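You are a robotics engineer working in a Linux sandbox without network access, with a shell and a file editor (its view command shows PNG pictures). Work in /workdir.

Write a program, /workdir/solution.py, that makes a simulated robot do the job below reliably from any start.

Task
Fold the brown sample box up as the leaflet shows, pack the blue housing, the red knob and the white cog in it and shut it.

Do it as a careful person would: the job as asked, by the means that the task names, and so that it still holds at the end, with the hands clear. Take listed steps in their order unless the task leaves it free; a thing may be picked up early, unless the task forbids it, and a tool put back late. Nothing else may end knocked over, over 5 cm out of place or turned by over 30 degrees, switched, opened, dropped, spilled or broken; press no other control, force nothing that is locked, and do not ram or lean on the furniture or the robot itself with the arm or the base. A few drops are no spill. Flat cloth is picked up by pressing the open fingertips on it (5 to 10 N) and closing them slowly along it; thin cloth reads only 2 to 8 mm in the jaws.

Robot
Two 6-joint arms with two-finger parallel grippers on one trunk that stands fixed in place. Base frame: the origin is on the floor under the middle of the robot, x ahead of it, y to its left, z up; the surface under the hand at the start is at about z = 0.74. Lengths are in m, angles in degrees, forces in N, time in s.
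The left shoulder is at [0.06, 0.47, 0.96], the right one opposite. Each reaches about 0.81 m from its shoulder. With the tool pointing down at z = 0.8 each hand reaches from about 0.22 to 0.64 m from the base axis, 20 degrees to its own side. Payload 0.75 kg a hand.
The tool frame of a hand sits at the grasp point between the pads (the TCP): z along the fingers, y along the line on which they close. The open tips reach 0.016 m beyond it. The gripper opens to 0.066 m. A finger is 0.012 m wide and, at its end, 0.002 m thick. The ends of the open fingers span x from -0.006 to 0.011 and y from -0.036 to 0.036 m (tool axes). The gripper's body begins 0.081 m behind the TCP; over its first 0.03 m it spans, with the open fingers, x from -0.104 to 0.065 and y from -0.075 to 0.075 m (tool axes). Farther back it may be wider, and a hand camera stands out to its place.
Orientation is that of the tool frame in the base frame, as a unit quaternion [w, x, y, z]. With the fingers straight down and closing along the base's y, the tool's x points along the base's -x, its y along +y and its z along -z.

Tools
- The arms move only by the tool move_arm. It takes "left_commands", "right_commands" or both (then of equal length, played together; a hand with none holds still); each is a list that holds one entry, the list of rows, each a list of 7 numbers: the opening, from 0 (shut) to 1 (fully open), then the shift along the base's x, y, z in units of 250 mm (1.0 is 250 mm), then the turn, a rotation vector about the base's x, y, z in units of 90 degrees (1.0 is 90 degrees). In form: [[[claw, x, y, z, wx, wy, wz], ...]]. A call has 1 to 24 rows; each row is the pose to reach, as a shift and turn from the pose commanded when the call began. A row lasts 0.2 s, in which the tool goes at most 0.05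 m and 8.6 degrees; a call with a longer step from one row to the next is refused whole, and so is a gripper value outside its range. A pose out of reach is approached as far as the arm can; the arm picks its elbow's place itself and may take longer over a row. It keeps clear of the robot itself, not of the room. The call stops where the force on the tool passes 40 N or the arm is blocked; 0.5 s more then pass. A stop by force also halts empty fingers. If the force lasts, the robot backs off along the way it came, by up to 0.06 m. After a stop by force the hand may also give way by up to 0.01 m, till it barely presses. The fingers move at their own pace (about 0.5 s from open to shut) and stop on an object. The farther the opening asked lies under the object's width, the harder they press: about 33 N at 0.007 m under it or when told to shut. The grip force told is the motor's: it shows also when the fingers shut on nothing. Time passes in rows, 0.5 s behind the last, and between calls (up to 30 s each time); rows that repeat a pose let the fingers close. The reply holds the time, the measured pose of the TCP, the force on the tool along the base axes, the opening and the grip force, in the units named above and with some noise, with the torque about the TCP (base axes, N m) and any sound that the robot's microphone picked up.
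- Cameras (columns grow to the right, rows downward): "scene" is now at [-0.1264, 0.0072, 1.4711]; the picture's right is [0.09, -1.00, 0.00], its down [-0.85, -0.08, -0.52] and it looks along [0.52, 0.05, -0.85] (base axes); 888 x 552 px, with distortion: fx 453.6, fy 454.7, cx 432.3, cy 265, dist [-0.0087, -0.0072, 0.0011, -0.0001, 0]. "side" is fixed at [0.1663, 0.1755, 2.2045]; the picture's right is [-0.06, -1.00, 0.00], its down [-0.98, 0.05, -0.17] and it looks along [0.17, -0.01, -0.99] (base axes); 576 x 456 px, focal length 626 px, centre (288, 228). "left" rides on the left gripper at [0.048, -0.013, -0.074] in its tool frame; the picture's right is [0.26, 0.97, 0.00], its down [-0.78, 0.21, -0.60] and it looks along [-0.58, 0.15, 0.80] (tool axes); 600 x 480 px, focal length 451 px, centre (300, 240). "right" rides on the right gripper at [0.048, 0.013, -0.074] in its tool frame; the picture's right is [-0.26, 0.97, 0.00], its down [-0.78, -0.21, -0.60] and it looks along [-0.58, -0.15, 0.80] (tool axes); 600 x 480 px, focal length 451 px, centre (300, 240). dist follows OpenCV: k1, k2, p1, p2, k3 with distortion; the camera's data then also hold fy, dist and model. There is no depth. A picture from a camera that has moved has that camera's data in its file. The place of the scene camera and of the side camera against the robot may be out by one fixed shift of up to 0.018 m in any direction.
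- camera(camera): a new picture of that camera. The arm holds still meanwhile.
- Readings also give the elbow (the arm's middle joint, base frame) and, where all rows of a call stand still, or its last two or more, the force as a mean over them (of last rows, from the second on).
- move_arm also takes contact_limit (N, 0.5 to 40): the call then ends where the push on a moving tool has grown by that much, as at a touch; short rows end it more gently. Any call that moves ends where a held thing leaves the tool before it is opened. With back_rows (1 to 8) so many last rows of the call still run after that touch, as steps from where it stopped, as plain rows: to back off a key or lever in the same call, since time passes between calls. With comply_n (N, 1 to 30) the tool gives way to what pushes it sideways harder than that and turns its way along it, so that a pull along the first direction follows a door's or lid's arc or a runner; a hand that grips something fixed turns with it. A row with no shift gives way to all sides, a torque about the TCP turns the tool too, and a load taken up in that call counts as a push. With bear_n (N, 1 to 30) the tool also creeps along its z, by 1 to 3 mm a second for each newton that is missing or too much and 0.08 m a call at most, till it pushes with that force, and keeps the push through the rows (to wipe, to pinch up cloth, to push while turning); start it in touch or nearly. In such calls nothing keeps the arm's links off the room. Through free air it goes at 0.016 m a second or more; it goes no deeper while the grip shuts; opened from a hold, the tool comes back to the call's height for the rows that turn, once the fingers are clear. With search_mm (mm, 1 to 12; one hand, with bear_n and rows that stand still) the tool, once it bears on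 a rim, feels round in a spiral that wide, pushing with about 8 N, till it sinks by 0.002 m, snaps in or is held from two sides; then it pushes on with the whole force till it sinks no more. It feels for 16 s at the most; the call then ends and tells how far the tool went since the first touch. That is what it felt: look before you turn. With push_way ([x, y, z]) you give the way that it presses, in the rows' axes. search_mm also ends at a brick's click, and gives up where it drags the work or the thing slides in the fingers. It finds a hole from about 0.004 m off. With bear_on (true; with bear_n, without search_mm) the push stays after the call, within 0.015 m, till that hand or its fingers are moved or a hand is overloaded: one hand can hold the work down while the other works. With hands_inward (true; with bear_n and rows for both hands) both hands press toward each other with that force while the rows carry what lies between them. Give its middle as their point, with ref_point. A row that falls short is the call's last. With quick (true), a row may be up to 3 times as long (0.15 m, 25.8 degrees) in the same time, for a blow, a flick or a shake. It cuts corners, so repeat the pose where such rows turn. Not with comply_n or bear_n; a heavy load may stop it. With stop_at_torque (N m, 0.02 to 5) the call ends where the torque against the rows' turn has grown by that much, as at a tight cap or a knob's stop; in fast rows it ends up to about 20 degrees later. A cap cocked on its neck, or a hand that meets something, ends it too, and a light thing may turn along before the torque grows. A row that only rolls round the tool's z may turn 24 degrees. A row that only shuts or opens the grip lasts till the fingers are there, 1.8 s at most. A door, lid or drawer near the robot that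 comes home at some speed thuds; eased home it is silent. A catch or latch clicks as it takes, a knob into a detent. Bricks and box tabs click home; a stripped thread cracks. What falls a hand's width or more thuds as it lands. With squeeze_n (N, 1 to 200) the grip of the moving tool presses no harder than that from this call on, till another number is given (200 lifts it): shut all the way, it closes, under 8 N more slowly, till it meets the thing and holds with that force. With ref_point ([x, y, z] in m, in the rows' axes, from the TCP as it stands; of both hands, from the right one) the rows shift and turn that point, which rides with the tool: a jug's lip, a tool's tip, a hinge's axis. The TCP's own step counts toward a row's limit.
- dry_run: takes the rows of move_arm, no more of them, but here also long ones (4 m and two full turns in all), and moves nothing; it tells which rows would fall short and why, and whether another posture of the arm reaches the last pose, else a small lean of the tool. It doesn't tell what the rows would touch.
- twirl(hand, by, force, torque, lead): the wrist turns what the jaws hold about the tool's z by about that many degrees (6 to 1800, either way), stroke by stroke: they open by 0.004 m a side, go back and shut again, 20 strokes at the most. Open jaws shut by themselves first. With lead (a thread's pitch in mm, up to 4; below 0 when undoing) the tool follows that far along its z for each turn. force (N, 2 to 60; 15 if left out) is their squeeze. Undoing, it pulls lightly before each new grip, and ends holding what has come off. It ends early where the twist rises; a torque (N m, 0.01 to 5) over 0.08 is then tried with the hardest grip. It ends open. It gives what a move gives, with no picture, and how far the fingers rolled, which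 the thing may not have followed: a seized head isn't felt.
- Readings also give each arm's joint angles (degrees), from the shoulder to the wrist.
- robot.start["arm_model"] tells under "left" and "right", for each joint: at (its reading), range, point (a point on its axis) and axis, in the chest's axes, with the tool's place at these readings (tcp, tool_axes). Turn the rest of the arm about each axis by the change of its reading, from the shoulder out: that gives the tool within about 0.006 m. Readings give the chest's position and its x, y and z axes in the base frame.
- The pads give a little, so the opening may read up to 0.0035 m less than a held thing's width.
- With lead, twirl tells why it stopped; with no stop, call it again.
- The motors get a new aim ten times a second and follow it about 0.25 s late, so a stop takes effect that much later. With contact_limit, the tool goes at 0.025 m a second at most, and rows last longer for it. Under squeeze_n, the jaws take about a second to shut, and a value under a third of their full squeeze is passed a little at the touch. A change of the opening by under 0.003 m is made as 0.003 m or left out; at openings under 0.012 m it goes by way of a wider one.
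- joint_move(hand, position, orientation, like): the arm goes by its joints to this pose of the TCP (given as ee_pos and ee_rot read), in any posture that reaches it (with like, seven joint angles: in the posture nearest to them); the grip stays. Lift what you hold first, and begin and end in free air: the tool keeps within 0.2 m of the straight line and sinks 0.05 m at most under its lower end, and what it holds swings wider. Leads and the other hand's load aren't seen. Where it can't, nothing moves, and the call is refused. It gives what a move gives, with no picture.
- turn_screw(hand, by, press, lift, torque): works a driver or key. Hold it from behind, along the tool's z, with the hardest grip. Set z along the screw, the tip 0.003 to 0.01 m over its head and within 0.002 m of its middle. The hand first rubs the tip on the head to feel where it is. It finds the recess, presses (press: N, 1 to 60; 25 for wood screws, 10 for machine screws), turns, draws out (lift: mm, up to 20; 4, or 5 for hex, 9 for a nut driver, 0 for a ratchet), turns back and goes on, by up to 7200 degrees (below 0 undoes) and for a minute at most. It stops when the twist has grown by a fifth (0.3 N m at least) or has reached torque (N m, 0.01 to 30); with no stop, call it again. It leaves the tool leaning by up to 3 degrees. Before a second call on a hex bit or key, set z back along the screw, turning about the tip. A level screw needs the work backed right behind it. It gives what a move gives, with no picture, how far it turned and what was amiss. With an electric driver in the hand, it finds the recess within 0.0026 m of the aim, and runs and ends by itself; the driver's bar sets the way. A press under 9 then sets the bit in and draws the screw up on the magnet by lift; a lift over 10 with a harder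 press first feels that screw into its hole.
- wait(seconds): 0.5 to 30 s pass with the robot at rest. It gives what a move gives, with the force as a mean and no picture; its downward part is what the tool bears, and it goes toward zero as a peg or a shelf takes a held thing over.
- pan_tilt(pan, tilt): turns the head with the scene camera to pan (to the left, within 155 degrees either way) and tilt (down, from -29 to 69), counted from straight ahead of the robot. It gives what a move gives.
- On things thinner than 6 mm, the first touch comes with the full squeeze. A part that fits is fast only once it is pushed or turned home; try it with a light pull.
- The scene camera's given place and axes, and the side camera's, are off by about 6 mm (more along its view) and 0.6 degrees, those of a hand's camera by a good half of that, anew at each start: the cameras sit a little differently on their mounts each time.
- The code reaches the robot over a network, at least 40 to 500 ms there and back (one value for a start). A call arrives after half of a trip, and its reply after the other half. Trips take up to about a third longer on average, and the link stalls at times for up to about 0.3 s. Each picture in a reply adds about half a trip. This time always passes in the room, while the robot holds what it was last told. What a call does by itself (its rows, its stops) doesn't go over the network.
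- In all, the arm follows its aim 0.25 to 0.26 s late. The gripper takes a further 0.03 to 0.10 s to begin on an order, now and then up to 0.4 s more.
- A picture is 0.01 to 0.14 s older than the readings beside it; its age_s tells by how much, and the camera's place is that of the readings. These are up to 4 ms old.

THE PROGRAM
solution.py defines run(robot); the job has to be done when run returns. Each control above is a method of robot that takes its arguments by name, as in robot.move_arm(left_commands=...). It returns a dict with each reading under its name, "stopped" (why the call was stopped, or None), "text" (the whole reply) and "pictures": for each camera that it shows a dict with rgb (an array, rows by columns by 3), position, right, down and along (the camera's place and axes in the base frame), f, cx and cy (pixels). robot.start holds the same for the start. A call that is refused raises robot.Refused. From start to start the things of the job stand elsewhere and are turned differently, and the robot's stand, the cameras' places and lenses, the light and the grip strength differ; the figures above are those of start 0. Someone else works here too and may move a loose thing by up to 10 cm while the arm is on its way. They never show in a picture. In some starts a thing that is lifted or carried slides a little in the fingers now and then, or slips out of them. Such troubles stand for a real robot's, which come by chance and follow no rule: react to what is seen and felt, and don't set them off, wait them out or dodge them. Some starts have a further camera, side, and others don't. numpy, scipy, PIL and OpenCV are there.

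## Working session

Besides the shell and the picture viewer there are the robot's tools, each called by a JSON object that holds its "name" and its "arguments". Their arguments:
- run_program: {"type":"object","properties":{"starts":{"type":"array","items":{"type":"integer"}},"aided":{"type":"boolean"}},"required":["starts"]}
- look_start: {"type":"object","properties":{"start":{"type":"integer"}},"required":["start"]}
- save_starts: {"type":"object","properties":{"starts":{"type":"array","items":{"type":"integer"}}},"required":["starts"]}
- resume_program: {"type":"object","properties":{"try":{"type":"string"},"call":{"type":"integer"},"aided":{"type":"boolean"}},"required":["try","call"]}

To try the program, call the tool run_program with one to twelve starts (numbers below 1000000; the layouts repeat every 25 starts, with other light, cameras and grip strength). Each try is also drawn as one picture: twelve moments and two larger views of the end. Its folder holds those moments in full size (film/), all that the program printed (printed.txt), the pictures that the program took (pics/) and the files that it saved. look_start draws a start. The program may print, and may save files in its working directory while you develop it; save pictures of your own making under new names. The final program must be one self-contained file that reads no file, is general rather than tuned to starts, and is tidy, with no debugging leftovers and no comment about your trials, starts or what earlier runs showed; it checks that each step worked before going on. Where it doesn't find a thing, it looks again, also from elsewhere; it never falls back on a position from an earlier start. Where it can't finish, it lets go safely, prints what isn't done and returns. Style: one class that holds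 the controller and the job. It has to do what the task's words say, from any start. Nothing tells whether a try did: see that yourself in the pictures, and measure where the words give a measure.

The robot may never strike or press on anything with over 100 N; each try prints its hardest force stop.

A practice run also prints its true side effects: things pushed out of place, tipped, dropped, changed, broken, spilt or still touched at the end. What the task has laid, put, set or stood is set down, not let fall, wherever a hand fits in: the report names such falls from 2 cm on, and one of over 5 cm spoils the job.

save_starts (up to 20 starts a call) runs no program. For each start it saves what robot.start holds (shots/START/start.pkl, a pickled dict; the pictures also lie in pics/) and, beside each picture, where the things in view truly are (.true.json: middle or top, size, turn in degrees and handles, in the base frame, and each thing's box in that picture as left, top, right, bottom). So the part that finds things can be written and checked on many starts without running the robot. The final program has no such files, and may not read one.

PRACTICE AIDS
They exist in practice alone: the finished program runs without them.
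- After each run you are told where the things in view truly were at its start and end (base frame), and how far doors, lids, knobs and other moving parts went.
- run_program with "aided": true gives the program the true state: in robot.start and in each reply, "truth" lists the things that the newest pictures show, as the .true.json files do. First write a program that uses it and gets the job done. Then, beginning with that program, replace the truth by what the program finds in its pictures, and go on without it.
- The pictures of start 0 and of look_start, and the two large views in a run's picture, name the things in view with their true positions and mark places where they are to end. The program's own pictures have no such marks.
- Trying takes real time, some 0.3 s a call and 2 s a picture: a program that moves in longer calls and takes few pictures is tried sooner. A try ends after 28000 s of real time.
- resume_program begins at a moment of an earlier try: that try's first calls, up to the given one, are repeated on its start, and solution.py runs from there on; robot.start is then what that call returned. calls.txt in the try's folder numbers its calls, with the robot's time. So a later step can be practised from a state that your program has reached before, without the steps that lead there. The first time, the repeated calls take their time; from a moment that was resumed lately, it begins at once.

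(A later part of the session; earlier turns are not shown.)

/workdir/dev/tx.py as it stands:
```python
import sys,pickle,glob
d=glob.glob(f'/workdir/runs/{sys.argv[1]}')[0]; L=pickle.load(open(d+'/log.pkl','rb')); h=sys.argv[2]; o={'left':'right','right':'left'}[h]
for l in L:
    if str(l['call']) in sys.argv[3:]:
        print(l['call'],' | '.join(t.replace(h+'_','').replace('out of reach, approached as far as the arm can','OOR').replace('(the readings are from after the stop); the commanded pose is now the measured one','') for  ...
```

{"name": "run_program", "arguments": {"starts": [28,27,31,55,57,59], "aided": true}}

```text
start 28: the program ran to its end; ended at 1574 s after 843 calls; force stops 1, the hardest at 44 N; side effects: none; picture: runs/075_start28/film.png
truly, at the start (base frame, m): brown sample box middle [0.305, -0.075, 0.741], turned -33.0 degrees; blue housing middle [0.459, 0.439, 0.75], turned -24.0 degrees; brown sample box inside top [0.306, -0.073, 0.743], turned -33.0 degrees; red knob middle [0.349, -0.315, 0.75], turned 30.0 degrees; white cog middle [0.429, -0.303, 0.75], turned 20.0 degrees; brown sample box right front ear middle [0.347, -0.229, 0.741], turned to -0.0 degrees (shut 90.0, open 0.0); brown sample box right side middle [0.405, -0.138, 0.741], turned to 0.0 degrees (shut 90.0, open 0.0); brown sample box back wall middle [0.364, 0.016, 0.741], turned to -0.0 degrees (shut 90.0, open 0.0); brown sample box left back ear middle [0.264, 0.079, 0.741], turned to 0.0 degrees (shut 90.0, open 0.0); brown sample box lid middle [0.419, 0.103, 0.741], turned to 0.0 degrees (shut 90.0, open 0.0); brown sample box left lid wing middle [0.33, 0.164, 0.741], turned to 0.0 degrees (shut 90.0, open 0.0); brown sample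 box left side middle [0.206, -0.011, 0.741], turned to 0.0 degrees (shut 90.0, open 0.0); brown sample box right back ear middle [0.463, -0.048, 0.741], turned to 0.0 degrees (shut 90.0, open 0.0); brown sample box front wall middle [0.247, -0.166, 0.741], turned to -0.0 degrees (shut 90.0, open 0.0); brown sample box right lid wing middle [0.511, 0.048, 0.741], turned to 0.0 degrees (shut 90.0, open 0.0); brown sample box wall top middle [0.231, -0.191, 0.741], turned to -0.0 degrees (shut 90.0, open 0.0)
truly, at the end (base frame, m): brown sample box middle [0.377, -0.035, 0.741], turned 0.0 degrees; blue housing middle [0.373, -0.001, 0.753], turned -57.0 degrees; brown sample box inside top [0.377, -0.034, 0.743], turned 0.0 degrees; red knob middle [0.417, -0.067, 0.753], turned 51.0 degrees; white cog middle [0.333, -0.07, 0.753], turned 51.0 degrees; trimmed frame middle [0.417, -0.726, 0.815], turned 179.0 degrees; spacer tube middle [0.225, -0.757, 0.828], turned -90.0 degrees; brown sample box wall top middle [0.377, -0.114, 0.795], turned to 79.7 degrees (shut 90.0, open 0.0); trimmed frame middle [0.401, -0.794, 0.815], turned -1.0 degrees; brown sample box front wall middle [0.377, -0.117, 0.768], turned to 89.6 degrees (shut 90.0, open 0.0); brown sample box inner wall middle [0.377, -0.11, 0.77], turned to 99.4 degrees (shut 90.0, open 0.0); brown sample box lid flap middle [0.377, -0.106, 0.771], turned to 87.2 degrees (shut 90.0, open 0.0); spacer tube middle [0.225, -0.817, 0.828], turned -90.0 degrees; brown sample box right front ear middle [0.439, -0.113, 0.768], turned to 89.6 degrees (shut 90.0, open 0.0); peg board middle [0.225, -0.787, 0.76], turned -90.0 degrees
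truly, parts that move: brown sample box right front ear turns from 90 (shut) to 0 (open) degrees: -0 at the start, -75.4 to 147.7 on the way, 89.6 at the end; brown sample box right side turns from 90 (shut) to 0 (open) degrees: 0 at the start, 0 to 160 on the way, 90 at the end; brown sample box back wall turns from 90 (shut) to 0 (open) degrees: -0 at the start, -0.8 to 90.5 on the way, 87.9 at the end; brown sample box left back ear turns from 90 (shut) to 0 (open) degrees: 0 at the start, -70.8 to 145.3 on the way, 89.5 at the end; brown sample box lid turns from 90 (shut) to 0 (open) degrees: 0 at the start, -0.6 to 92.6 on the way, 92.6 at the end; brown sample box left lid wing turns from 90 (shut) to 0 (open) degrees: 0 at the start, 0 to 166.3 on the way, 98.8 at the end; brown sample box left side turns from 90 (shut) to 0 (open) degrees: 0 at the start, 0 to 158.6 on the way, 89.4 at the end; brown sample box right back ear turns from 90 (shut) to 0 (open) degrees: 0 at the start, -75.4 to 147 on the way, 89.5 at the end

start 27: the program ran to its end; ended at 1649 s after 883 calls; force stops 0; side effects: none; picture: runs/075_start27/film.png
truly, at the start (base frame, m): brown sample box middle [0.385, 0.042, 0.741], turned 155.0 degrees; blue housing middle [0.336, 0.352, 0.75], turned -116.0 degrees; brown sample box inside top [0.385, 0.041, 0.743], turned 155.0 degrees; red knob middle [0.58, -0.291, 0.75], turned 176.0 degrees; white cog middle [0.477, -0.19, 0.75], turned 164.0 degrees; brown sample box lid middle [0.297, -0.15, 0.741], turned to -0.0 degrees (shut 90.0, open 0.0); brown sample box back wall middle [0.34, -0.056, 0.741], turned to -0.0 degrees (shut 90.0, open 0.0); brown sample box right front ear middle [0.323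, 0.189, 0.741], turned to -0.0 degrees (shut 90.0, open 0.0); brown sample box left lid wing middle [0.393, -0.198, 0.741], turned to 0.0 degrees (shut 90.0, open 0.0); brown sample box right side middle [0.278, 0.092, 0.741], turned to -0.0 degrees (shut 90.0, open 0.0); brown sample box left back ear middle [0.448, -0.105, 0.741], turned to 0.0 degrees (shut 90.0, open 0.0); brown sample box right lid wing middle [0.198, -0.108, 0.741], turned to 0.0 degrees (shut 90.0, open 0.0); brown sample box front wall middle [0.431, 0.141, 0.741], turned to -0.0 degrees (shut 90.0, open 0.0); brown sample box lid flap middle [0.256, -0.239, 0.741], turned to 0.0 degrees (shut 90.0, open 0.0); brown sample box wall top middle [0.443, 0.168, 0.741], turned to -0.0 degrees (shut 90.0, open 0.0); brown sample box right back ear middle [0.233, -0.006, 0.741], turned to 0.0 degrees (shut 90.0, open 0.0)
truly, at the end (base frame, m): brown sample box middle [0.381, 0.034, 0.741], turned -179.0 degrees; blue housing middle [0.382, 0.003, 0.753], turned 124.0 degrees; red knob middle [0.338, 0.056, 0.753], turned -162.0 degrees; white cog middle [0.427, 0.064, 0.753], turned 128.0 degrees; spacer tube middle [0.325, -0.757, 0.828], turned -90.0 degrees; trimmed frame middle [0.517, -0.726, 0.815], turned 179.0 degrees; brown sample box wall top middle [0.379, 0.113, 0.795], turned to 80.0 degrees (shut 90.0, open 0.0); spacer tube middle [0.325, -0.817, 0.828], turned -90.0 degrees; brown sample box front wall middle [0.379, 0.116, 0.768], turned to 89.6 degrees (shut 90.0, open 0.0); brown sample box inner wall middle [0.379, 0.109, 0.77], turned to 99.2 degrees (shut 90.0, open 0.0); peg board middle [0.325, -0.787, 0.76], turned -90.0 degrees; brown sample box lid flap middle [0.379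, 0.104, 0.769], turned to 86.4 degrees (shut 90.0, open 0.0); trimmed frame middle [0.501, -0.794, 0.815], turned -1.0 degrees; brown sample box left front ear middle [0.441, 0.114, 0.768], turned to 89.6 degrees (shut 90.0, open 0.0)
truly, parts that move: brown sample box lid turns from 90 (shut) to 0 (open) degrees: -0 at the start, -0.7 to 93.4 on the way, 93.4 at the end; brown sample box back wall turns from 90 (shut) to 0 (open) degrees: -0 at the start, -1 to 90.5 on the way, 87.7 at the end; brown sample box right front ear turns from 90 (shut) to 0 (open) degrees: -0 at the start, -73.8 to 139.4 on the way, 89.6 at the end; brown sample box left lid wing turns from 90 (shut) to 0 (open) degrees: 0 at the start, 0 to 172 on the way, 102.1 at the end; brown sample box right side turns from 90 (shut) to 0 (open) degrees: -0 at the start, -0 to 159.5 on the way, 89.6 at the end; brown sample box left back ear turns from 90 (shut) to 0 (open) degrees: 0 at the start, -73.3 to 149.6 on the way, 89.5 at the end; brown sample box right lid wing turns from 90 (shut) to 0 (open) degrees: 0 at the start, 0 to 167.2 on the way, 99.4 at the end; brown sample box front wall turns from 90 (shut) to 0 (open) degrees: -0 at the start, -0 to 90.6 on the way, 89.6 at the end

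start 31: the program ran to its end; ended at 1953 s after 885 calls; force stops 0; side effects: none; picture: runs/075_start31/film.png
truly, at the start (base frame, m): brown sample box middle [0.424, 0.186, 0.741], turned 116.0 degrees; blue housing middle [0.354, 0.486, 0.75], turned 93.0 degrees; brown sample box inside top [0.422, 0.185, 0.743], turned 116.0 degrees; red knob middle [0.554, -0.073, 0.75], turned -71.0 degrees; white cog middle [0.277, -0.308, 0.75], turned -139.0 degrees; brown sample box right side middle [0.372, 0.292, 0.741], turned to 0.0 degrees (shut 90.0, open 0.0); brown sample box left lid wing middle [0.277, -0.004, 0.741], turned to 0.0 degrees (shut 90.0, open 0.0); brown sample box left back ear middle [0.378, 0.033, 0.741], turned to 0.0 degrees (shut 90.0, open 0.0); brown sample box right front ear middle [0.469, 0.339, 0.741], turned to -0.0 degrees (shut 90.0, open 0.0); brown sample box right back ear middle [0.276, 0.245, 0.741], turned to 0.0 degrees (shut 90.0, open 0.0); brown sample box front wall middle [0.521, 0.233, 0.741], turned to -0.0 degrees (shut 90.0, open 0.0); brown sample box back wall middle [0.326, 0.139, 0.741], turned to -0.0 degrees (shut 90.0, open 0.0); brown sample box wall top middle [0.548, 0.246, 0.741], turned to -0.0 degrees (shut 90.0, open 0.0); brown sample box inner wall middle [0.575, 0.259, 0.741], turned to -0.0 degrees (shut 90.0, open 0.0); brown sample box left side middle [0.475, 0.08, 0.741], turned to -0.0 degrees (shut 90.0, open 0.0); brown sample box lid middle [0.234, 0.094, 0.741], turned to -0.0 degrees (shut 90.0, open 0.0)
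truly, at the end (base frame, m): brown sample box middle [0.386, 0.04, 0.741], turned 178.0 degrees; blue housing middle [0.384, 0.011, 0.753], turned -55.0 degrees; brown sample box inside top [0.386, 0.039, 0.743], turned 178.0 degrees; red knob middle [0.344, 0.07, 0.753], turned -21.0 degrees; white cog middle [0.429, 0.069, 0.753], turned 179.0 degrees; spacer tube middle [0.275, -0.707, 0.828], turned -90.0 degrees; trimmed frame middle [0.467, -0.676, 0.815], turned 179.0 degrees; spacer tube middle [0.275, -0.767, 0.828], turned -90.0 degrees; trimmed frame middle [0.451, -0.744, 0.815], turned -1.0 degrees; peg board middle [0.275, -0.737, 0.76], turned -90.0 degrees; brown sample box wall top middle [0.388, 0.119, 0.795], turned to 79.0 degrees (shut 90.0, open 0.0); brown sample box right front ear middle [0.326, 0.121, 0.768], turned to 89.6 degrees (shut 90.0, open 0.0); brown sample box front wall middle [0.389, 0.122, 0.768], turned to 89.6 degrees (shut 90.0, open 0.0); brown sample box inner wall middle [0.388, 0.115, 0.77], turned to 100.1 degrees (shut 90.0, open 0.0); brown sample box lid flap middle [0.388, 0.11, 0.776], turned to 88.4 degrees (shut 90.0, open 0.0); brown sample box left front ear middle [0.45, 0.116, 0.768], turned to 89.6 degrees (shut 90.0, open 0.0)
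truly, parts that move: brown sample box right side turns from 90 (shut) to 0 (open) degrees: 0 at the start, 0 to 159.7 on the way, 89.5 at the end; brown sample box left lid wing turns from 90 (shut) to 0 (open) degrees: 0 at the start, 0 to 172 on the way, 102.6 at the end; brown sample box left back ear turns from 90 (shut) to 0 (open) degrees: 0 at the start, -70.7 to 148.9 on the way, 89.5 at the end; brown sample box right front ear turns from 90 (shut) to 0 (open) degrees: -0 at the start, -74.4 to 146.1 on the way, 89.6 at the end; brown sample box right back ear turns from 90 (shut) to 0 (open) degrees: 0 at the start, -74.3 to 146.7 on the way, 89.5 at the end; brown sample box front wall turns from 90 (shut) to 0 (open) degrees: -0 at the start, -0 to 90.5 on the way, 89.6 at the end; brown sample box back wall turns from 90 (shut) to 0 (open) degrees: -0 at the start, -0.4 to 90.5 on the way, 87.6 at the end; brown sample box wall top turns from 90 (shut) to 0 (open) degrees: -0 at the start, -0 to 97.4 on the way, 79 at the end

start 55: the program ran to its end; ended at 1855 s after 873 calls; force stops 1, the hardest at 40 N; side effects: none; picture: runs/075_start55/film.png
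truly, at the start (base frame, m): brown sample box middle [0.345, 0.166, 0.741], turned 177.0 degrees; blue housing middle [0.365, 0.492, 0.75], turned 118.0 degrees; brown sample box inside top [0.345, 0.165, 0.743], turned 177.0 degrees; red knob middle [0.263, -0.318, 0.75], turned -59.0 degrees; white cog middle [0.483, -0.263, 0.75], turned -102.0 degrees; brown sample box lid middle [0.335, -0.045, 0.741], turned to 0.0 degrees (shut 90.0, open 0.0); brown sample box lid flap middle [0.331, -0.143, 0.741], turned to 0.0 degrees (shut 90.0, open 0.0); brown sample box front wall middle [0.35, 0.274, 0.741], turned to -0.0 degrees (shut 90.0, open 0.0); brown sample box wall top middle [0.351, 0.304, 0.741], turned to -0.0 degrees (shut 90.0, open 0.0); brown sample box inner wall middle [0.352, 0.334, 0.741], turned to -0.0 degrees (shut 90.0, open 0.0); brown sample box left front ear middle [0.467, 0.268, 0.741], turned to -0.0 degrees (shut 90.0, open 0.0); brown sample box left lid wing middle [0.442, -0.053, 0.741], turned to 0.0 degrees (shut 90.0, open 0.0); brown sample box right lid wing middle [0.228, -0.043, 0.741], turned to 0.0 degrees (shut 90.0, open 0.0); brown sample box left side middle [0.463, 0.161, 0.741], turned to 0.0 degrees (shut 90.0, open 0.0); brown sample box back wall middle [0.34, 0.058, 0.741], turned to -0.0 degrees (shut 90.0, open 0.0); brown sample box right front ear middle [0.232, 0.279, 0.741], turned to -0.0 degrees (shut 90.0, open 0.0)
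truly, at the end (base frame, m): brown sample box middle [0.382, 0.043, 0.741], turned 180.0 degrees; blue housing middle [0.379, 0.018, 0.753], turned 123.0 degrees; brown sample box inside top [0.382, 0.042, 0.743], turned 180.0 degrees; red knob middle [0.342, 0.065, 0.753], turned -89.0 degrees; spacer tube middle [0.275, -0.707, 0.828], turned -90.0 degrees; trimmed frame middle [0.467, -0.676, 0.815], turned 179.0 degrees; spacer tube middle [0.275, -0.767, 0.828], turned -90.0 degrees; trimmed frame middle [0.451, -0.744, 0.815], turned -1.0 degrees; peg board middle [0.275, -0.737, 0.76], turned -90.0 degrees; brown sample box wall top middle [0.382, 0.122, 0.795], turned to 79.1 degrees (shut 90.0, open 0.0); brown sample box right front ear middle [0.32, 0.122, 0.768], turned to 89.6 degrees (shut 90.0, open 0.0); brown sample box front wall middle [0.382, 0.125, 0.768], turned to 89.6 degrees (shut 90.0, open 0.0); brown sample box inner wall middle [0.382, 0.118, 0.77], turned to 100.0 degrees (shut 90.0, open 0.0); brown sample box lid flap middle [0.382, 0.114, 0.772], turned to 88.3 degrees (shut 90.0, open 0.0); brown sample box left front ear middle [0.444, 0.122, 0.768], turned to 89.6 degrees (shut 90.0, open 0.0); trimmed frame middle [0.469, -0.812, 0.815], turned -179.0 degrees
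truly, parts that move: brown sample box lid turns from 90 (shut) to 0 (open) degrees: 0 at the start, -0.5 to 91.6 on the way, 91.6 at the end; brown sample box lid flap turns from 90 (shut) to 0 (open) degrees: 0 at the start, 0 to 119 on the way, 88.3 at the end; brown sample box front wall turns from 90 (shut) to 0 (open) degrees: -0 at the start, -0 to 90.6 on the way, 89.6 at the end; brown sample box wall top turns from 90 (shut) to 0 (open) degrees: -0 at the start, -0 to 97.3 on the way, 79.1 at the end; brown sample box inner wall turns from 90 (shut) to 0 (open) degrees: -0 at the start, -0.6 to 110.4 on the way, 100 at the end; brown sample box left front ear turns from 90 (shut) to 0 (open) degrees: -0 at the start, -67.1 to 148.3 on the way, 89.6 at the end; brown sample box left lid wing turns from 90 (shut) to 0 (open) degrees: 0 at the start, 0 to 172 on the way, 102.3 at the end; brown sample box right lid wing turns from 90 (shut) to 0 (open) degrees: 0 at the start, 0 to 159.2 on the way, 94.7 at the end

start 57: the program ran to its end; ended at 2461 s after 1289 calls; force stops 8, the hardest at 48 N; side effects: none; picture: runs/075_start57/film.png
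truly, at the start (base frame, m): brown sample box middle [0.368, 0.075, 0.741], turned 16.0 degrees; blue housing middle [0.308, 0.486, 0.75], turned 42.0 degrees; brown sample box inside top [0.367, 0.077, 0.743], turned 16.0 degrees; red knob middle [0.38, -0.238, 0.75], turned -160.0 degrees; white cog middle [0.311, -0.189, 0.75], turned 61.0 degrees; brown sample box left front ear middle [0.285, -0.061, 0.741], turned to -0.0 degrees (shut 90.0, open 0.0); brown sample box inner wall middle [0.415, -0.086, 0.741], turned to -0.0 degrees (shut 90.0, open 0.0); brown sample box wall top middle [0.406, -0.058, 0.741], turned to -0.0 degrees (shut 90.0, open 0.0); brown sample box front wall middle [0.398, -0.029, 0.741], turned to -0.0 degrees (shut 90.0, open 0.0); brown sample box back wall middle [0.337, 0.179, 0.741], turned to -0.0 degrees (shut 90.0, open 0.0); brown sample box lid middle [0.308, 0.278, 0.741], turned to 0.0 degrees (shut 90.0, open 0.0); brown sample box right back ear middle [0.451, 0.211, 0.741], turned to 0.0 degrees (shut 90.0, open 0.0); brown sample box right lid wing middle [0.411, 0.311, 0.741], turned to 0.0 degrees (shut 90.0, open 0.0); brown sample box left side middle [0.254, 0.042, 0.741], turned to 0.0 degrees (shut 90.0, open 0.0); brown sample box left back ear middle [0.224, 0.145, 0.741], turned to 0.0 degrees (shut 90.0, open 0.0); brown sample box right side middle [0.481, 0.108, 0.741], turned to 0.0 degrees (shut 90.0, open 0.0)
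truly, at the end (base frame, m): brown sample box middle [0.421, -0.245, 0.741], turned -52.0 degrees; blue housing middle [0.408, 0.343, 0.75], turned 98.0 degrees; brown sample box inside top [0.422, -0.244, 0.743], turned -52.0 degrees; red knob middle [0.409, -0.311, 0.753], turned -169.0 degrees; white cog middle [0.389, -0.184, 0.753], turned 23.0 degrees; brown sample box wall top middle [0.359, -0.293, 0.795], turned to 86.5 degrees (shut 90.0, open 0.0); brown sample box right front ear middle [0.397, -0.343, 0.768], turned to 89.6 degrees (shut 90.0, open 0.0); trimmed frame middle [0.417, -0.626, 0.815], turned 179.0 degrees; spacer tube middle [0.225, -0.657, 0.828], turned -90.0 degrees; brown sample box front wall middle [0.356, -0.295, 0.768], turned to 89.5 degrees (shut 90.0, open 0.0); brown sample box inner wall middle [0.362, -0.291, 0.769], turned to 92.8 degrees (shut 90.0, open 0.0); brown sample box left front ear middle [0.321, -0.244, 0.768], turned to 89.6 degrees (shut 90.0, open 0.0); trimmed frame middle [0.401, -0.694, 0.815], turned -1.0 degrees; brown sample box right side middle [0.477, -0.318, 0.768], turned to 89.1 degrees (shut 90.0, open 0.0); spacer tube middle [0.225, -0.717, 0.828], turned -90.0 degrees; peg board middle [0.225, -0.687, 0.76], turned -90.0 degrees
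truly, parts that move: brown sample box left front ear turns from 90 (shut) to 0 (open) degrees: -0 at the start, -74.8 to 148 on the way, 89.6 at the end; brown sample box inner wall turns from 90 (shut) to 0 (open) degrees: -0 at the start, -0 to 110.3 on the way, 92.8 at the end; brown sample box wall top turns from 90 (shut) to 0 (open) degrees: -0 at the start, -0 to 97.8 on the way, 86.5 at the end; brown sample box front wall turns from 90 (shut) to 0 (open) degrees: -0 at the start, -0 to 90.5 on the way, 89.5 at the end; brown sample box back wall turns from 90 (shut) to 0 (open) degrees: -0 at the start, -0.6 to 8.1 on the way, 3.5 at the end; brown sample box lid turns from 90 (shut) to 0 (open) degrees: 0 at the start, 0 to 93.4 on the way, 21.7 at the end; brown sample box right back ear turns from 90 (shut) to 0 (open) degrees: 0 at the start, -75.5 to 149.7 on the way, 81.2 at the end; brown sample box right lid wing turns from 90 (shut) to 0 (open) degrees: 0 at the start, 0 to 172 on the way, 101.9 at the end

start 59: the program ran to its end; ended at 1669 s after 899 calls; force stops 0; side effects: none; picture: runs/075_start59/film.png
truly, at the start (base frame, m): brown sample box middle [0.373, 0.097, 0.741], turned -142.0 degrees; blue housing middle [0.401, 0.381, 0.75], turned 63.0 degrees; brown sample box inside top [0.374, 0.095, 0.743], turned -142.0 degrees; red knob middle [0.489, -0.356, 0.75], turned 177.0 degrees; white cog middle [0.522, -0.27, 0.75], turned -78.0 degrees; brown sample box right lid wing middle [0.419, -0.139, 0.741], turned to 0.0 degrees (shut 90.0, open 0.0); brown sample box right back ear middle [0.346, -0.061, 0.741], turned to 0.0 degrees (shut 90.0, open 0.0); brown sample box front wall middle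 [0.307, 0.182, 0.741], turned to -0.0 degrees (shut 90.0, open 0.0); brown sample box left front ear middle [0.401, 0.254, 0.741], turned to -0.0 degrees (shut 90.0, open 0.0); brown sample box wall top middle [0.289, 0.206, 0.741], turned to -0.0 degrees (shut 90.0, open 0.0); brown sample box left side middle [0.467, 0.169, 0.741], turned to 0.0 degrees (shut 90.0, open 0.0); brown sample box lid middle [0.502, -0.071, 0.741], turned to 0.0 degrees (shut 90.0, open 0.0); brown sample box inner wall middle [0.271, 0.229, 0.741], turned to -0.0 degrees (shut 90.0, open 0.0); brown sample box lid flap middle [0.563, -0.149, 0.741], turned to 0.0 degrees (shut 90.0, open 0.0); brown sample box back wall middle [0.44, 0.011, 0.741], turned to -0.0 degrees (shut 90.0, open 0.0); brown sample box right front ear middle [0.214, 0.11, 0.741], turned to -0.0 degrees (shut 90.0, open 0.0)
truly, at the end (base frame, m): brown sample box middle [0.382, 0.039, 0.741], turned 180.0 degrees; blue housing middle [0.381, 0.011, 0.753], turned -56.0 degrees; brown sample box inside top [0.382, 0.037, 0.743], turned 180.0 degrees; red knob middle [0.338, 0.066, 0.753], turned -150.0 degrees; white cog middle [0.42, 0.065, 0.753], turned 12.0 degrees; spacer tube middle [0.275, -0.707, 0.828], turned -90.0 degrees; trimmed frame middle [0.467, -0.676, 0.815], turned 179.0 degrees; spacer tube middle [0.275, -0.767, 0.828], turned -90.0 degrees; trimmed frame middle [0.451, -0.744, 0.815], turned -1.0 degrees; peg board middle [0.275, -0.737, 0.76], turned -90.0 degrees; brown sample box wall top middle [0.382, 0.117, 0.795], turned to 79.1 degrees (shut 90.0, open 0.0); brown sample box right front ear middle [0.32, 0.117, 0.768], turned to 89.6 degrees (shut 90.0, open 0.0); brown sample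 box front wall middle [0.382, 0.12, 0.768], turned to 89.6 degrees (shut 90.0, open 0.0); brown sample box inner wall middle [0.382, 0.113, 0.77], turned to 100.0 degrees (shut 90.0, open 0.0); brown sample box lid flap middle [0.382, 0.109, 0.768], turned to 85.9 degrees (shut 90.0, open 0.0); brown sample box left front ear middle [0.444, 0.117, 0.768], turned to 89.6 degrees (shut 90.0, open 0.0)
truly, parts that move: brown sample box right lid wing turns from 90 (shut) to 0 (open) degrees: 0 at the start, 0 to 162.8 on the way, 96.6 at the end; brown sample box right back ear turns from 90 (shut) to 0 (open) degrees: 0 at the start, -73.7 to 145.3 on the way, 89.5 at the end; brown sample box front wall turns from 90 (shut) to 0 (open) degrees: -0 at the start, -0 to 90.5 on the way, 89.6 at the end; brown sample box left front ear turns from 90 (shut) to 0 (open) degrees: -0 at the start, -74.9 to 147 on the way, 89.6 at the end; brown sample box wall top turns from 90 (shut) to 0 (open) degrees: -0 at the start, -0 to 97.8 on the way, 79.1 at the end; brown sample box left side turns from 90 (shut) to 0 (open) degrees: 0 at the start, 0 to 159.8 on the way, 90 at the end; brown sample box lid turns from 90 (shut) to 0 (open) degrees: 0 at the start, -0.1 to 94 on the way, 94 at the end; brown sample box inner wall turns from 90 (shut) to 0 (open) degrees: -0 at the start, -0 to 111.9 on the way, 100 at the end
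```

```bash
cd /workdir; for s in 28 27 31 55 59; do echo "-- $s $(tail -1 runs/075_start$s/notes.txt)"; grep -h -B1 "TROUBLE" runs/075_start$s/notes.txt | grep -v STOP| cut -c1-200; done; for s in 28 27 31 55 57 59; do echo -n "$s: "; grep -h " floor " runs/075_start$s/notes.txt | awk '{printf "%s%.0f ",substr($6,1,1),$3}' | cut -c1-200; echo; done; grep -n "==\|TROUBLE" runs/075_start57/notes.txt | cut -c1-200 | sed -n 8,22p
```

```text
-- 28 PRINT The box is folded, packed and shut.
[538] TROUBLE  row 2 (right):  44 N  <fold_flap sweep reach_edge hold_down press go> r:e0,0,0 F0,0,2 w0 @399,-130,2 
-- 27 PRINT The box is folded, packed and shut.
-- 31 PRINT The box is folded, packed and shut.
-- 55 PRINT The box is folded, packed and shut.
[468] TROUBLE  row 2 (left):  40 N  <fold_flap lift prise reach_edge hold_down press go> l:e0,0,0 F2,-2,0 w0 @400,140,180 
-- 59 PRINT The box is folded, packed and shut.
28: r-0 r-1 r-1 l14 r1 l12 r1 r-2 l4 r-1 l2 l6 l8 r-2 r-2 l14 r-2 l1 r0 l4 l1 r-0 l3 r-0 r-1 l2 r-2 r-2 l3 r-2 l-0 r-1 l-0 l-1 l-1 r-1 r-2 r-2 r-3 r1 

27: r0 l3 r-0 l3 r-2 r-3 r-2 l-1 r-1 l-2 r-1 r14 l1 l-0 r-2 l-3 r-3 l14 r-2 l-1 r-1 r-1 l-1 r-0 l-0 r0 r-2 l1 r0 l-0 l-2 r-2 l-2 r-1 l-2 l-2 r0 r0 r1 r2 l0 

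31: l-2 r-0 l3 r0 l3 r-0 r-0 r1 r1 r-1 l-0 r-0 l-1 r-1 r0 l-2 l-2 r-1 l-2 r-2 l-0 r-1 l0 r2 l-1 r0 r-1 l13 r-1 l-0 r-0 l0 l-1 r-1 l-1 r-1 l-1 l-2 r0 r2 r1 r-3 l-0 

55: r2 l1 r1 l1 r2 r1 l-2 r3 r2 l-1 r1 r0 r14 r2 l-2 l-1 r-0 l-3 r-1 l-1 r0 l-1 l-1 r1 l-1 r0 r-0 l-0 r0 l-2 l-1 r0 l-1 r-0 l-1 l1 r1 r3 r0 r0 l-1 

57: r-0 r-1 r0 l4 r1 l0 r-1 r-2 r-1 l-0 r0 l-2 l-1 l0 r14 r-1 l-1 r-2 l-1 r-2 l-1 r-0 l-0 l-1 l-1 r14 l-1 r15 l-1 r1 l-1 l-1 l-1 l-1 r1 l-0 r1 r0 l-0 r13 l0 r-1 r-1 r-1 l-0 r-1 l-0 l0 l-1 r-1 r2 r-1 r-2 r

59: r2 r1 l0 r-0 r1 l2 r2 l2 l-2 r4 r3 l-2 r2 r1 r7 r7 l0 l-0 r3 l-2 r2 l-0 r4 l-1 r0 l-1 r0 r5 l-1 r5 l-2 l-1 r-0 l-1 r1 l0 l-1 r0 r2 r3 r2 l-2 

72:[396] TROUBLE  row 3 (right):  40 N  <fold_front lift prise> l:e0,0,0 F-3,4,3 w0 r:e0,0,0 F6,4,-2 w66 @370,-1,-1 
102:== 8 [528] lock the front wall
128:[644] TROUBLE  row 2 (left):  40 N  <fold_flap lift prise reach_edge hold_down press go> l:e0,0,0 F4,-2,0 w0 @404,-140,0 
132:[661] TROUBLE  row 2 (left):  40 N  <fold_flap lift prise reach_edge hold_down press go> l:e0,0,0 F1,1,3 w0 @405,-140,0 
136:[678] TROUBLE  row 2 (left):  40 N  <fold_flap lift prise reach_edge hold_down press go> l:e0,0,0 F0,0,3 w0 @405,-141,0 
150:== 9 [755] fold the left lid wing
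163:== 10 [823] fold the right lid wing
166:[834] TROUBLE  row 2 (right):  48 N  <fold_flap lift prise reach_edge hold_down press go> r:e0,0,0 F0,-1,0 w0 @409,-133,0 
170:[849] TROUBLE  row 2 (right):  40 N  <fold_flap lift prise reach_edge hold_down press go> r:e0,0,0 F-1,-4,4 w0 @410,-131,0 
182:== 11 [919] fold the lid flap
183:== 12 [919] fold the left lid wing
184:== 13 [919] fold the right lid wing
195:== 14 [979] raise the back wall
202:== 15 [1006] pack the housing
208:== 16 [1032] pack the knob
```

```bash
cd /workdir && (grep -h -B3 "TROUBLE" runs/075_start28/notes.txt runs/075_start55/notes.txt; sed -n '66,72p;124,140p;164,170p;195,230p' runs/075_start57/notes.txt) | grep -v "STOP\|^--\|item" | cut -c1-175; python3 dev/tx.py 075_start57 left 642 643 644 | cut -c1-200;  python3 dev/tx.py 075_start57 right 832 833 834 | cut -c1-200
```

```text
[528] survey rw=10 @399,-130,2 err 0,-5,-1.0  w0.02
[537] floor -2.0 at 0 right r:e-3,-4,-2 F-9,-18,18 w0 @399,-130,2 
[538] TROUBLE  row 2 (right):  44 N  <fold_flap sweep reach_edge hold_down press go> r:e0,0,0 F0,0,2 w0 @399,-130,2 
[458] survey @400,140,180 err 1,1,0.1  w0.03
[467] floor -1.1 at 0 left l:e-0,2,-1 F-8,15,15 w0 @400,140,180 
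[468] TROUBLE  row 2 (left):  40 N  <fold_flap lift prise reach_edge hold_down press go> l:e0,0,0 F2,-2,0 w0 @400,140,180 
[371] survey rbe=87 @369,0,-1 err -1,-3,-0.5 rfe+8 w0.01
== 7 [371] fold the right back ear
[381] floor -1.0 at 0 left l:e-2,2,-1 F-4,9,15 w0 @369,-1,-1 
[393] floor -1.5 at 0 right l:e-2,2,-0 F5,-7,19 w0 r:e-4,-5,-2 F-1,-2,16 w66 @370,-1,-1 
[395] at edge l:e-2,2,-0 F6,-3,17 w0 r:e-3,-14,-1 F-20,-24,26 w66 @370,-1,-1 
[396] TROUBLE  row 3 (right):  40 N  <fold_front lift prise> l:e0,0,0 F-3,4,3 w0 r:e0,0,0 F6,4,-2 w66 @370,-1,-1 
[632] survey @404,-139,0 err -2,-1,-0.5  w0.00
[633] survey @404,-139,0 err -1,-1,-0.5  w0.00
[643] floor -1.2 at 0 left l:e-3,3,-1 F-12,14,19 w0 @404,-139,0 
[644] TROUBLE  row 2 (left):  40 N  <fold_flap lift prise reach_edge hold_down press go> l:e0,0,0 F4,-2,0 w0 @404,-140,0 
[650] survey @404,-140,0 err -1,-0,-0.6  w0.00
[660] floor -1.1 at 0 left l:e-3,3,-1 F-16,12,17 w0 @405,-140,0 
[661] TROUBLE  row 2 (left):  40 N  <fold_flap lift prise reach_edge hold_down press go> l:e0,0,0 F1,1,3 w0 @405,-140,0 
[667] survey @405,-140,0 err -1,-1,-0.5  w0.00
[677] floor -1.4 at 0 left l:e-3,3,-1 F-15,13,17 w0 @405,-141,0 
[678] TROUBLE  row 2 (left):  40 N  <fold_flap lift prise reach_edge hold_down press go> l:e0,0,0 F0,0,3 w0 @405,-141,0 
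[684] survey @405,-141,0 err -1,-0,-0.7  w0.00
[693] floor -1.1 at 0 left l:e-2,-0,-1 F-3,4,11 w0 @405,-141,0 
[706] floor 0.7 at 0 right l:e-2,-0,-0 F2,-1,16 w0 r:e-2,-3,1 F-5,-11,18 w66 @405,-141,0 
[708] at edge l:e-2,-0,-0 F17,-6,14 w0 r:e1,-5,-1 F-13,-22,10 w66 @405,-141,0 
[833] floor -0.8 at 0 right r:e-3,-3,-1 F-11,-17,17 w0 @409,-133,0 
[834] TROUBLE  row 2 (right):  48 N  <fold_flap lift prise reach_edge hold_down press go> r:e0,0,0 F0,-1,0 w0 @409,-133,0 
[840] survey @409,-133,0 err -3,-1,-0.5  w0.00
[848] floor -0.9 at 0 right r:e-3,-1,-1 F-11,-16,16 w0 @410,-131,0 
[849] TROUBLE  row 2 (right):  40 N  <fold_flap lift prise reach_edge hold_down press go> r:e0,0,0 F-1,-4,4 w0 @410,-131,0 
== 14 [979] raise the back wall
[990] floor 0.4 at 0 left l:e-4,0,0 F-0,1,13 w66 @384,-34,-1 
[992] gripped l:e-5,-0,0 F-2,-1,-2 w44 @384,-34,-1 
[1000] floor -0.9 at 0 left l:e-5,4,-1 F-6,9,13 w44 @384,-34,-1 
[1001] set down l:e-4,2,-1 F-4,7,4 w44 @384,-34,-1 
[1006] survey @384,-34,-1 err -2,1,-1.1 fl-7 w0.02
== 15 [1006] pack the housing
[1016] floor -1.2 at 0 right r:e-3,-1,-1 F-3,-0,11 w66 @384,-34,-1 
[1018] gripped r:e0,-0,-1 F1,0,0 w32 @384,-34,-1 
[1026] floor 1.9 at 0 right r:e-4,-2,2 F-11,-13,16 w32 @384,-34,-1 
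[1027] set down r:e-5,-0,1 F5,5,-8 w32 @384,-34,-1 
[1032] survey @384,-34,-1 err -2,2,-1.2 fl-7 w0.02
== 16 [1032] pack the knob
[1043] floor -0.8 at 0 right r:e-5,0,-1 F2,0,8 w66 @384,-34,-1 
[1045] gripped r:e-4,1,1 F-1,-1,-1 w39 @384,-34,-1 
[1053] floor -2.2 at 0 right r:e-1,-3,-2 F-2,-2,15 w39 @384,-34,-1 
[1054] set down r:e-1,-3,-1 F-5,-5,8 w39 @384,-34,-1 
[1059] survey @382,-34,-2 err -2,1,-0.8 fl-7 w0.02
== 17 [1059] pack the cog
    swing_lid left turn=0 roll=-90 cost=10.7
[1067] floor -2.6 at 0 right r:e-3,-1,-3 F-8,-6,12 w49 iw=99 @382,-34,-2 
[1068] pinned r:e-3,1,-1 F-5,-5,17 w49 wt=84 iw=95 @382,-34,-2 
[1071] TROUBLE  row 2 (left):  48 N  <swing_lid settle go> l:e0,0,0 F0,0,2 w0 r:e0,0,0 F1,0,-1 w49 wt=87 iw=92 bw=0 lid=-0 fl=119 @382,-34,-2 
[1082] survey bw=2 lid=5 fl=72 @382,-34,-3 err -1,3,-0.6 wt-5 iw+6 fl-21 lbe+5 w0.04
[1090] clamped r:e-1,-0,-0 F7,10,-1 w9 @382,-30,-3 
[1098] clamped l:e-2,-1,-1 F-5,2,2 w0 r:e-1,-0,-0 F7,10,-1 w9 fl=74 @382,-30,-3 
[1098] TROUBLE the lid flap was not caught <swing_lid raise_lid clamp> l:e-2,-1,-1 F-5,2,2 w0 r:e-1,-0,-0 F7,10,-1 w9 @382,-30,-3 
[1107] survey @381,-30,-3 err -1,-0,-0.6 wt-4 iw+5 w0.01
[1116] clamped r:e-1,0,-1 F-4,-5,3 w9 iw=94 @381,-31,-3 
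[1124] clamped l:e-2,-0,-1 F-4,2,3 w2 r:e-3,2,-1 F-4,-5,4 w9 @379,-29,-4 
[1125] peak l:e-2,0,-3 F-10,19,-4 w2 r:e-3,2,-1 F-4,-5,4 w9 lid=52 fl=53 @380,-27,-4 t4 
[1135] survey wt=85 bw=4 lid=16 fl=65 @380,-29,-4 err -1,-0,-0.4  w0.01
[1142] floor -0.2 at 0 right r:e1,1,-0 F-4,-1,11 w49 @380,-29,-4 
[1143] pinned r:e1,1,-0 F-3,-3,17 w49 @380,-29,-4 
642 ee_pos: [0.4182, 0.0821, 0.7542] | force: [-10.2, 8.6, 11.2] | joint angles: [32.9, 49.6, 0.0, 83.9, 55.9, 52.5, -114.3]
643 ee_pos: [0.4186, 0.0817, 0.7539] | force: [-12.2, 13.8, 19.2] | joint angles: [32.8, 49.8, 0.0, 83.9, 56.5, 52.5, -114.6]
644 ee_pos: [0.4184, 0.0812, 0.7545] | force: [4.4, -2.5, 0.0] | joint angles: [32.7, 49.8, 0.0, 83.8, 56.7, 52.8, -115.2] | stopped in row 2 (left hand): the force on the tool passed its limit at 40 
832 ee_pos: [0.4082, 0.002, 0.7598] | force: [-2.6, -3.4, 9.6] | joint angles: [53.2, 47.8, 0.0, 77.8, 2.4, 30.8, 47.2]
833 ee_pos: [0.4092, 0.0038, 0.7599] | force: [-11.5, -17.1, 17.3] | joint angles: [53.2, 48.1, 0.0, 77.3, 2.4, 30.7, 47.2]
834 ee_pos: [0.4107, 0.0056, 0.7619] | force: [0.2, -1.3, 0.1] | joint angles: [53.2, 48.0, 0.0, 77.2, 2.3, 30.3, 47.3] | stopped in row 2 (right hand): the force on the tool passed its limit at 48 N 
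```

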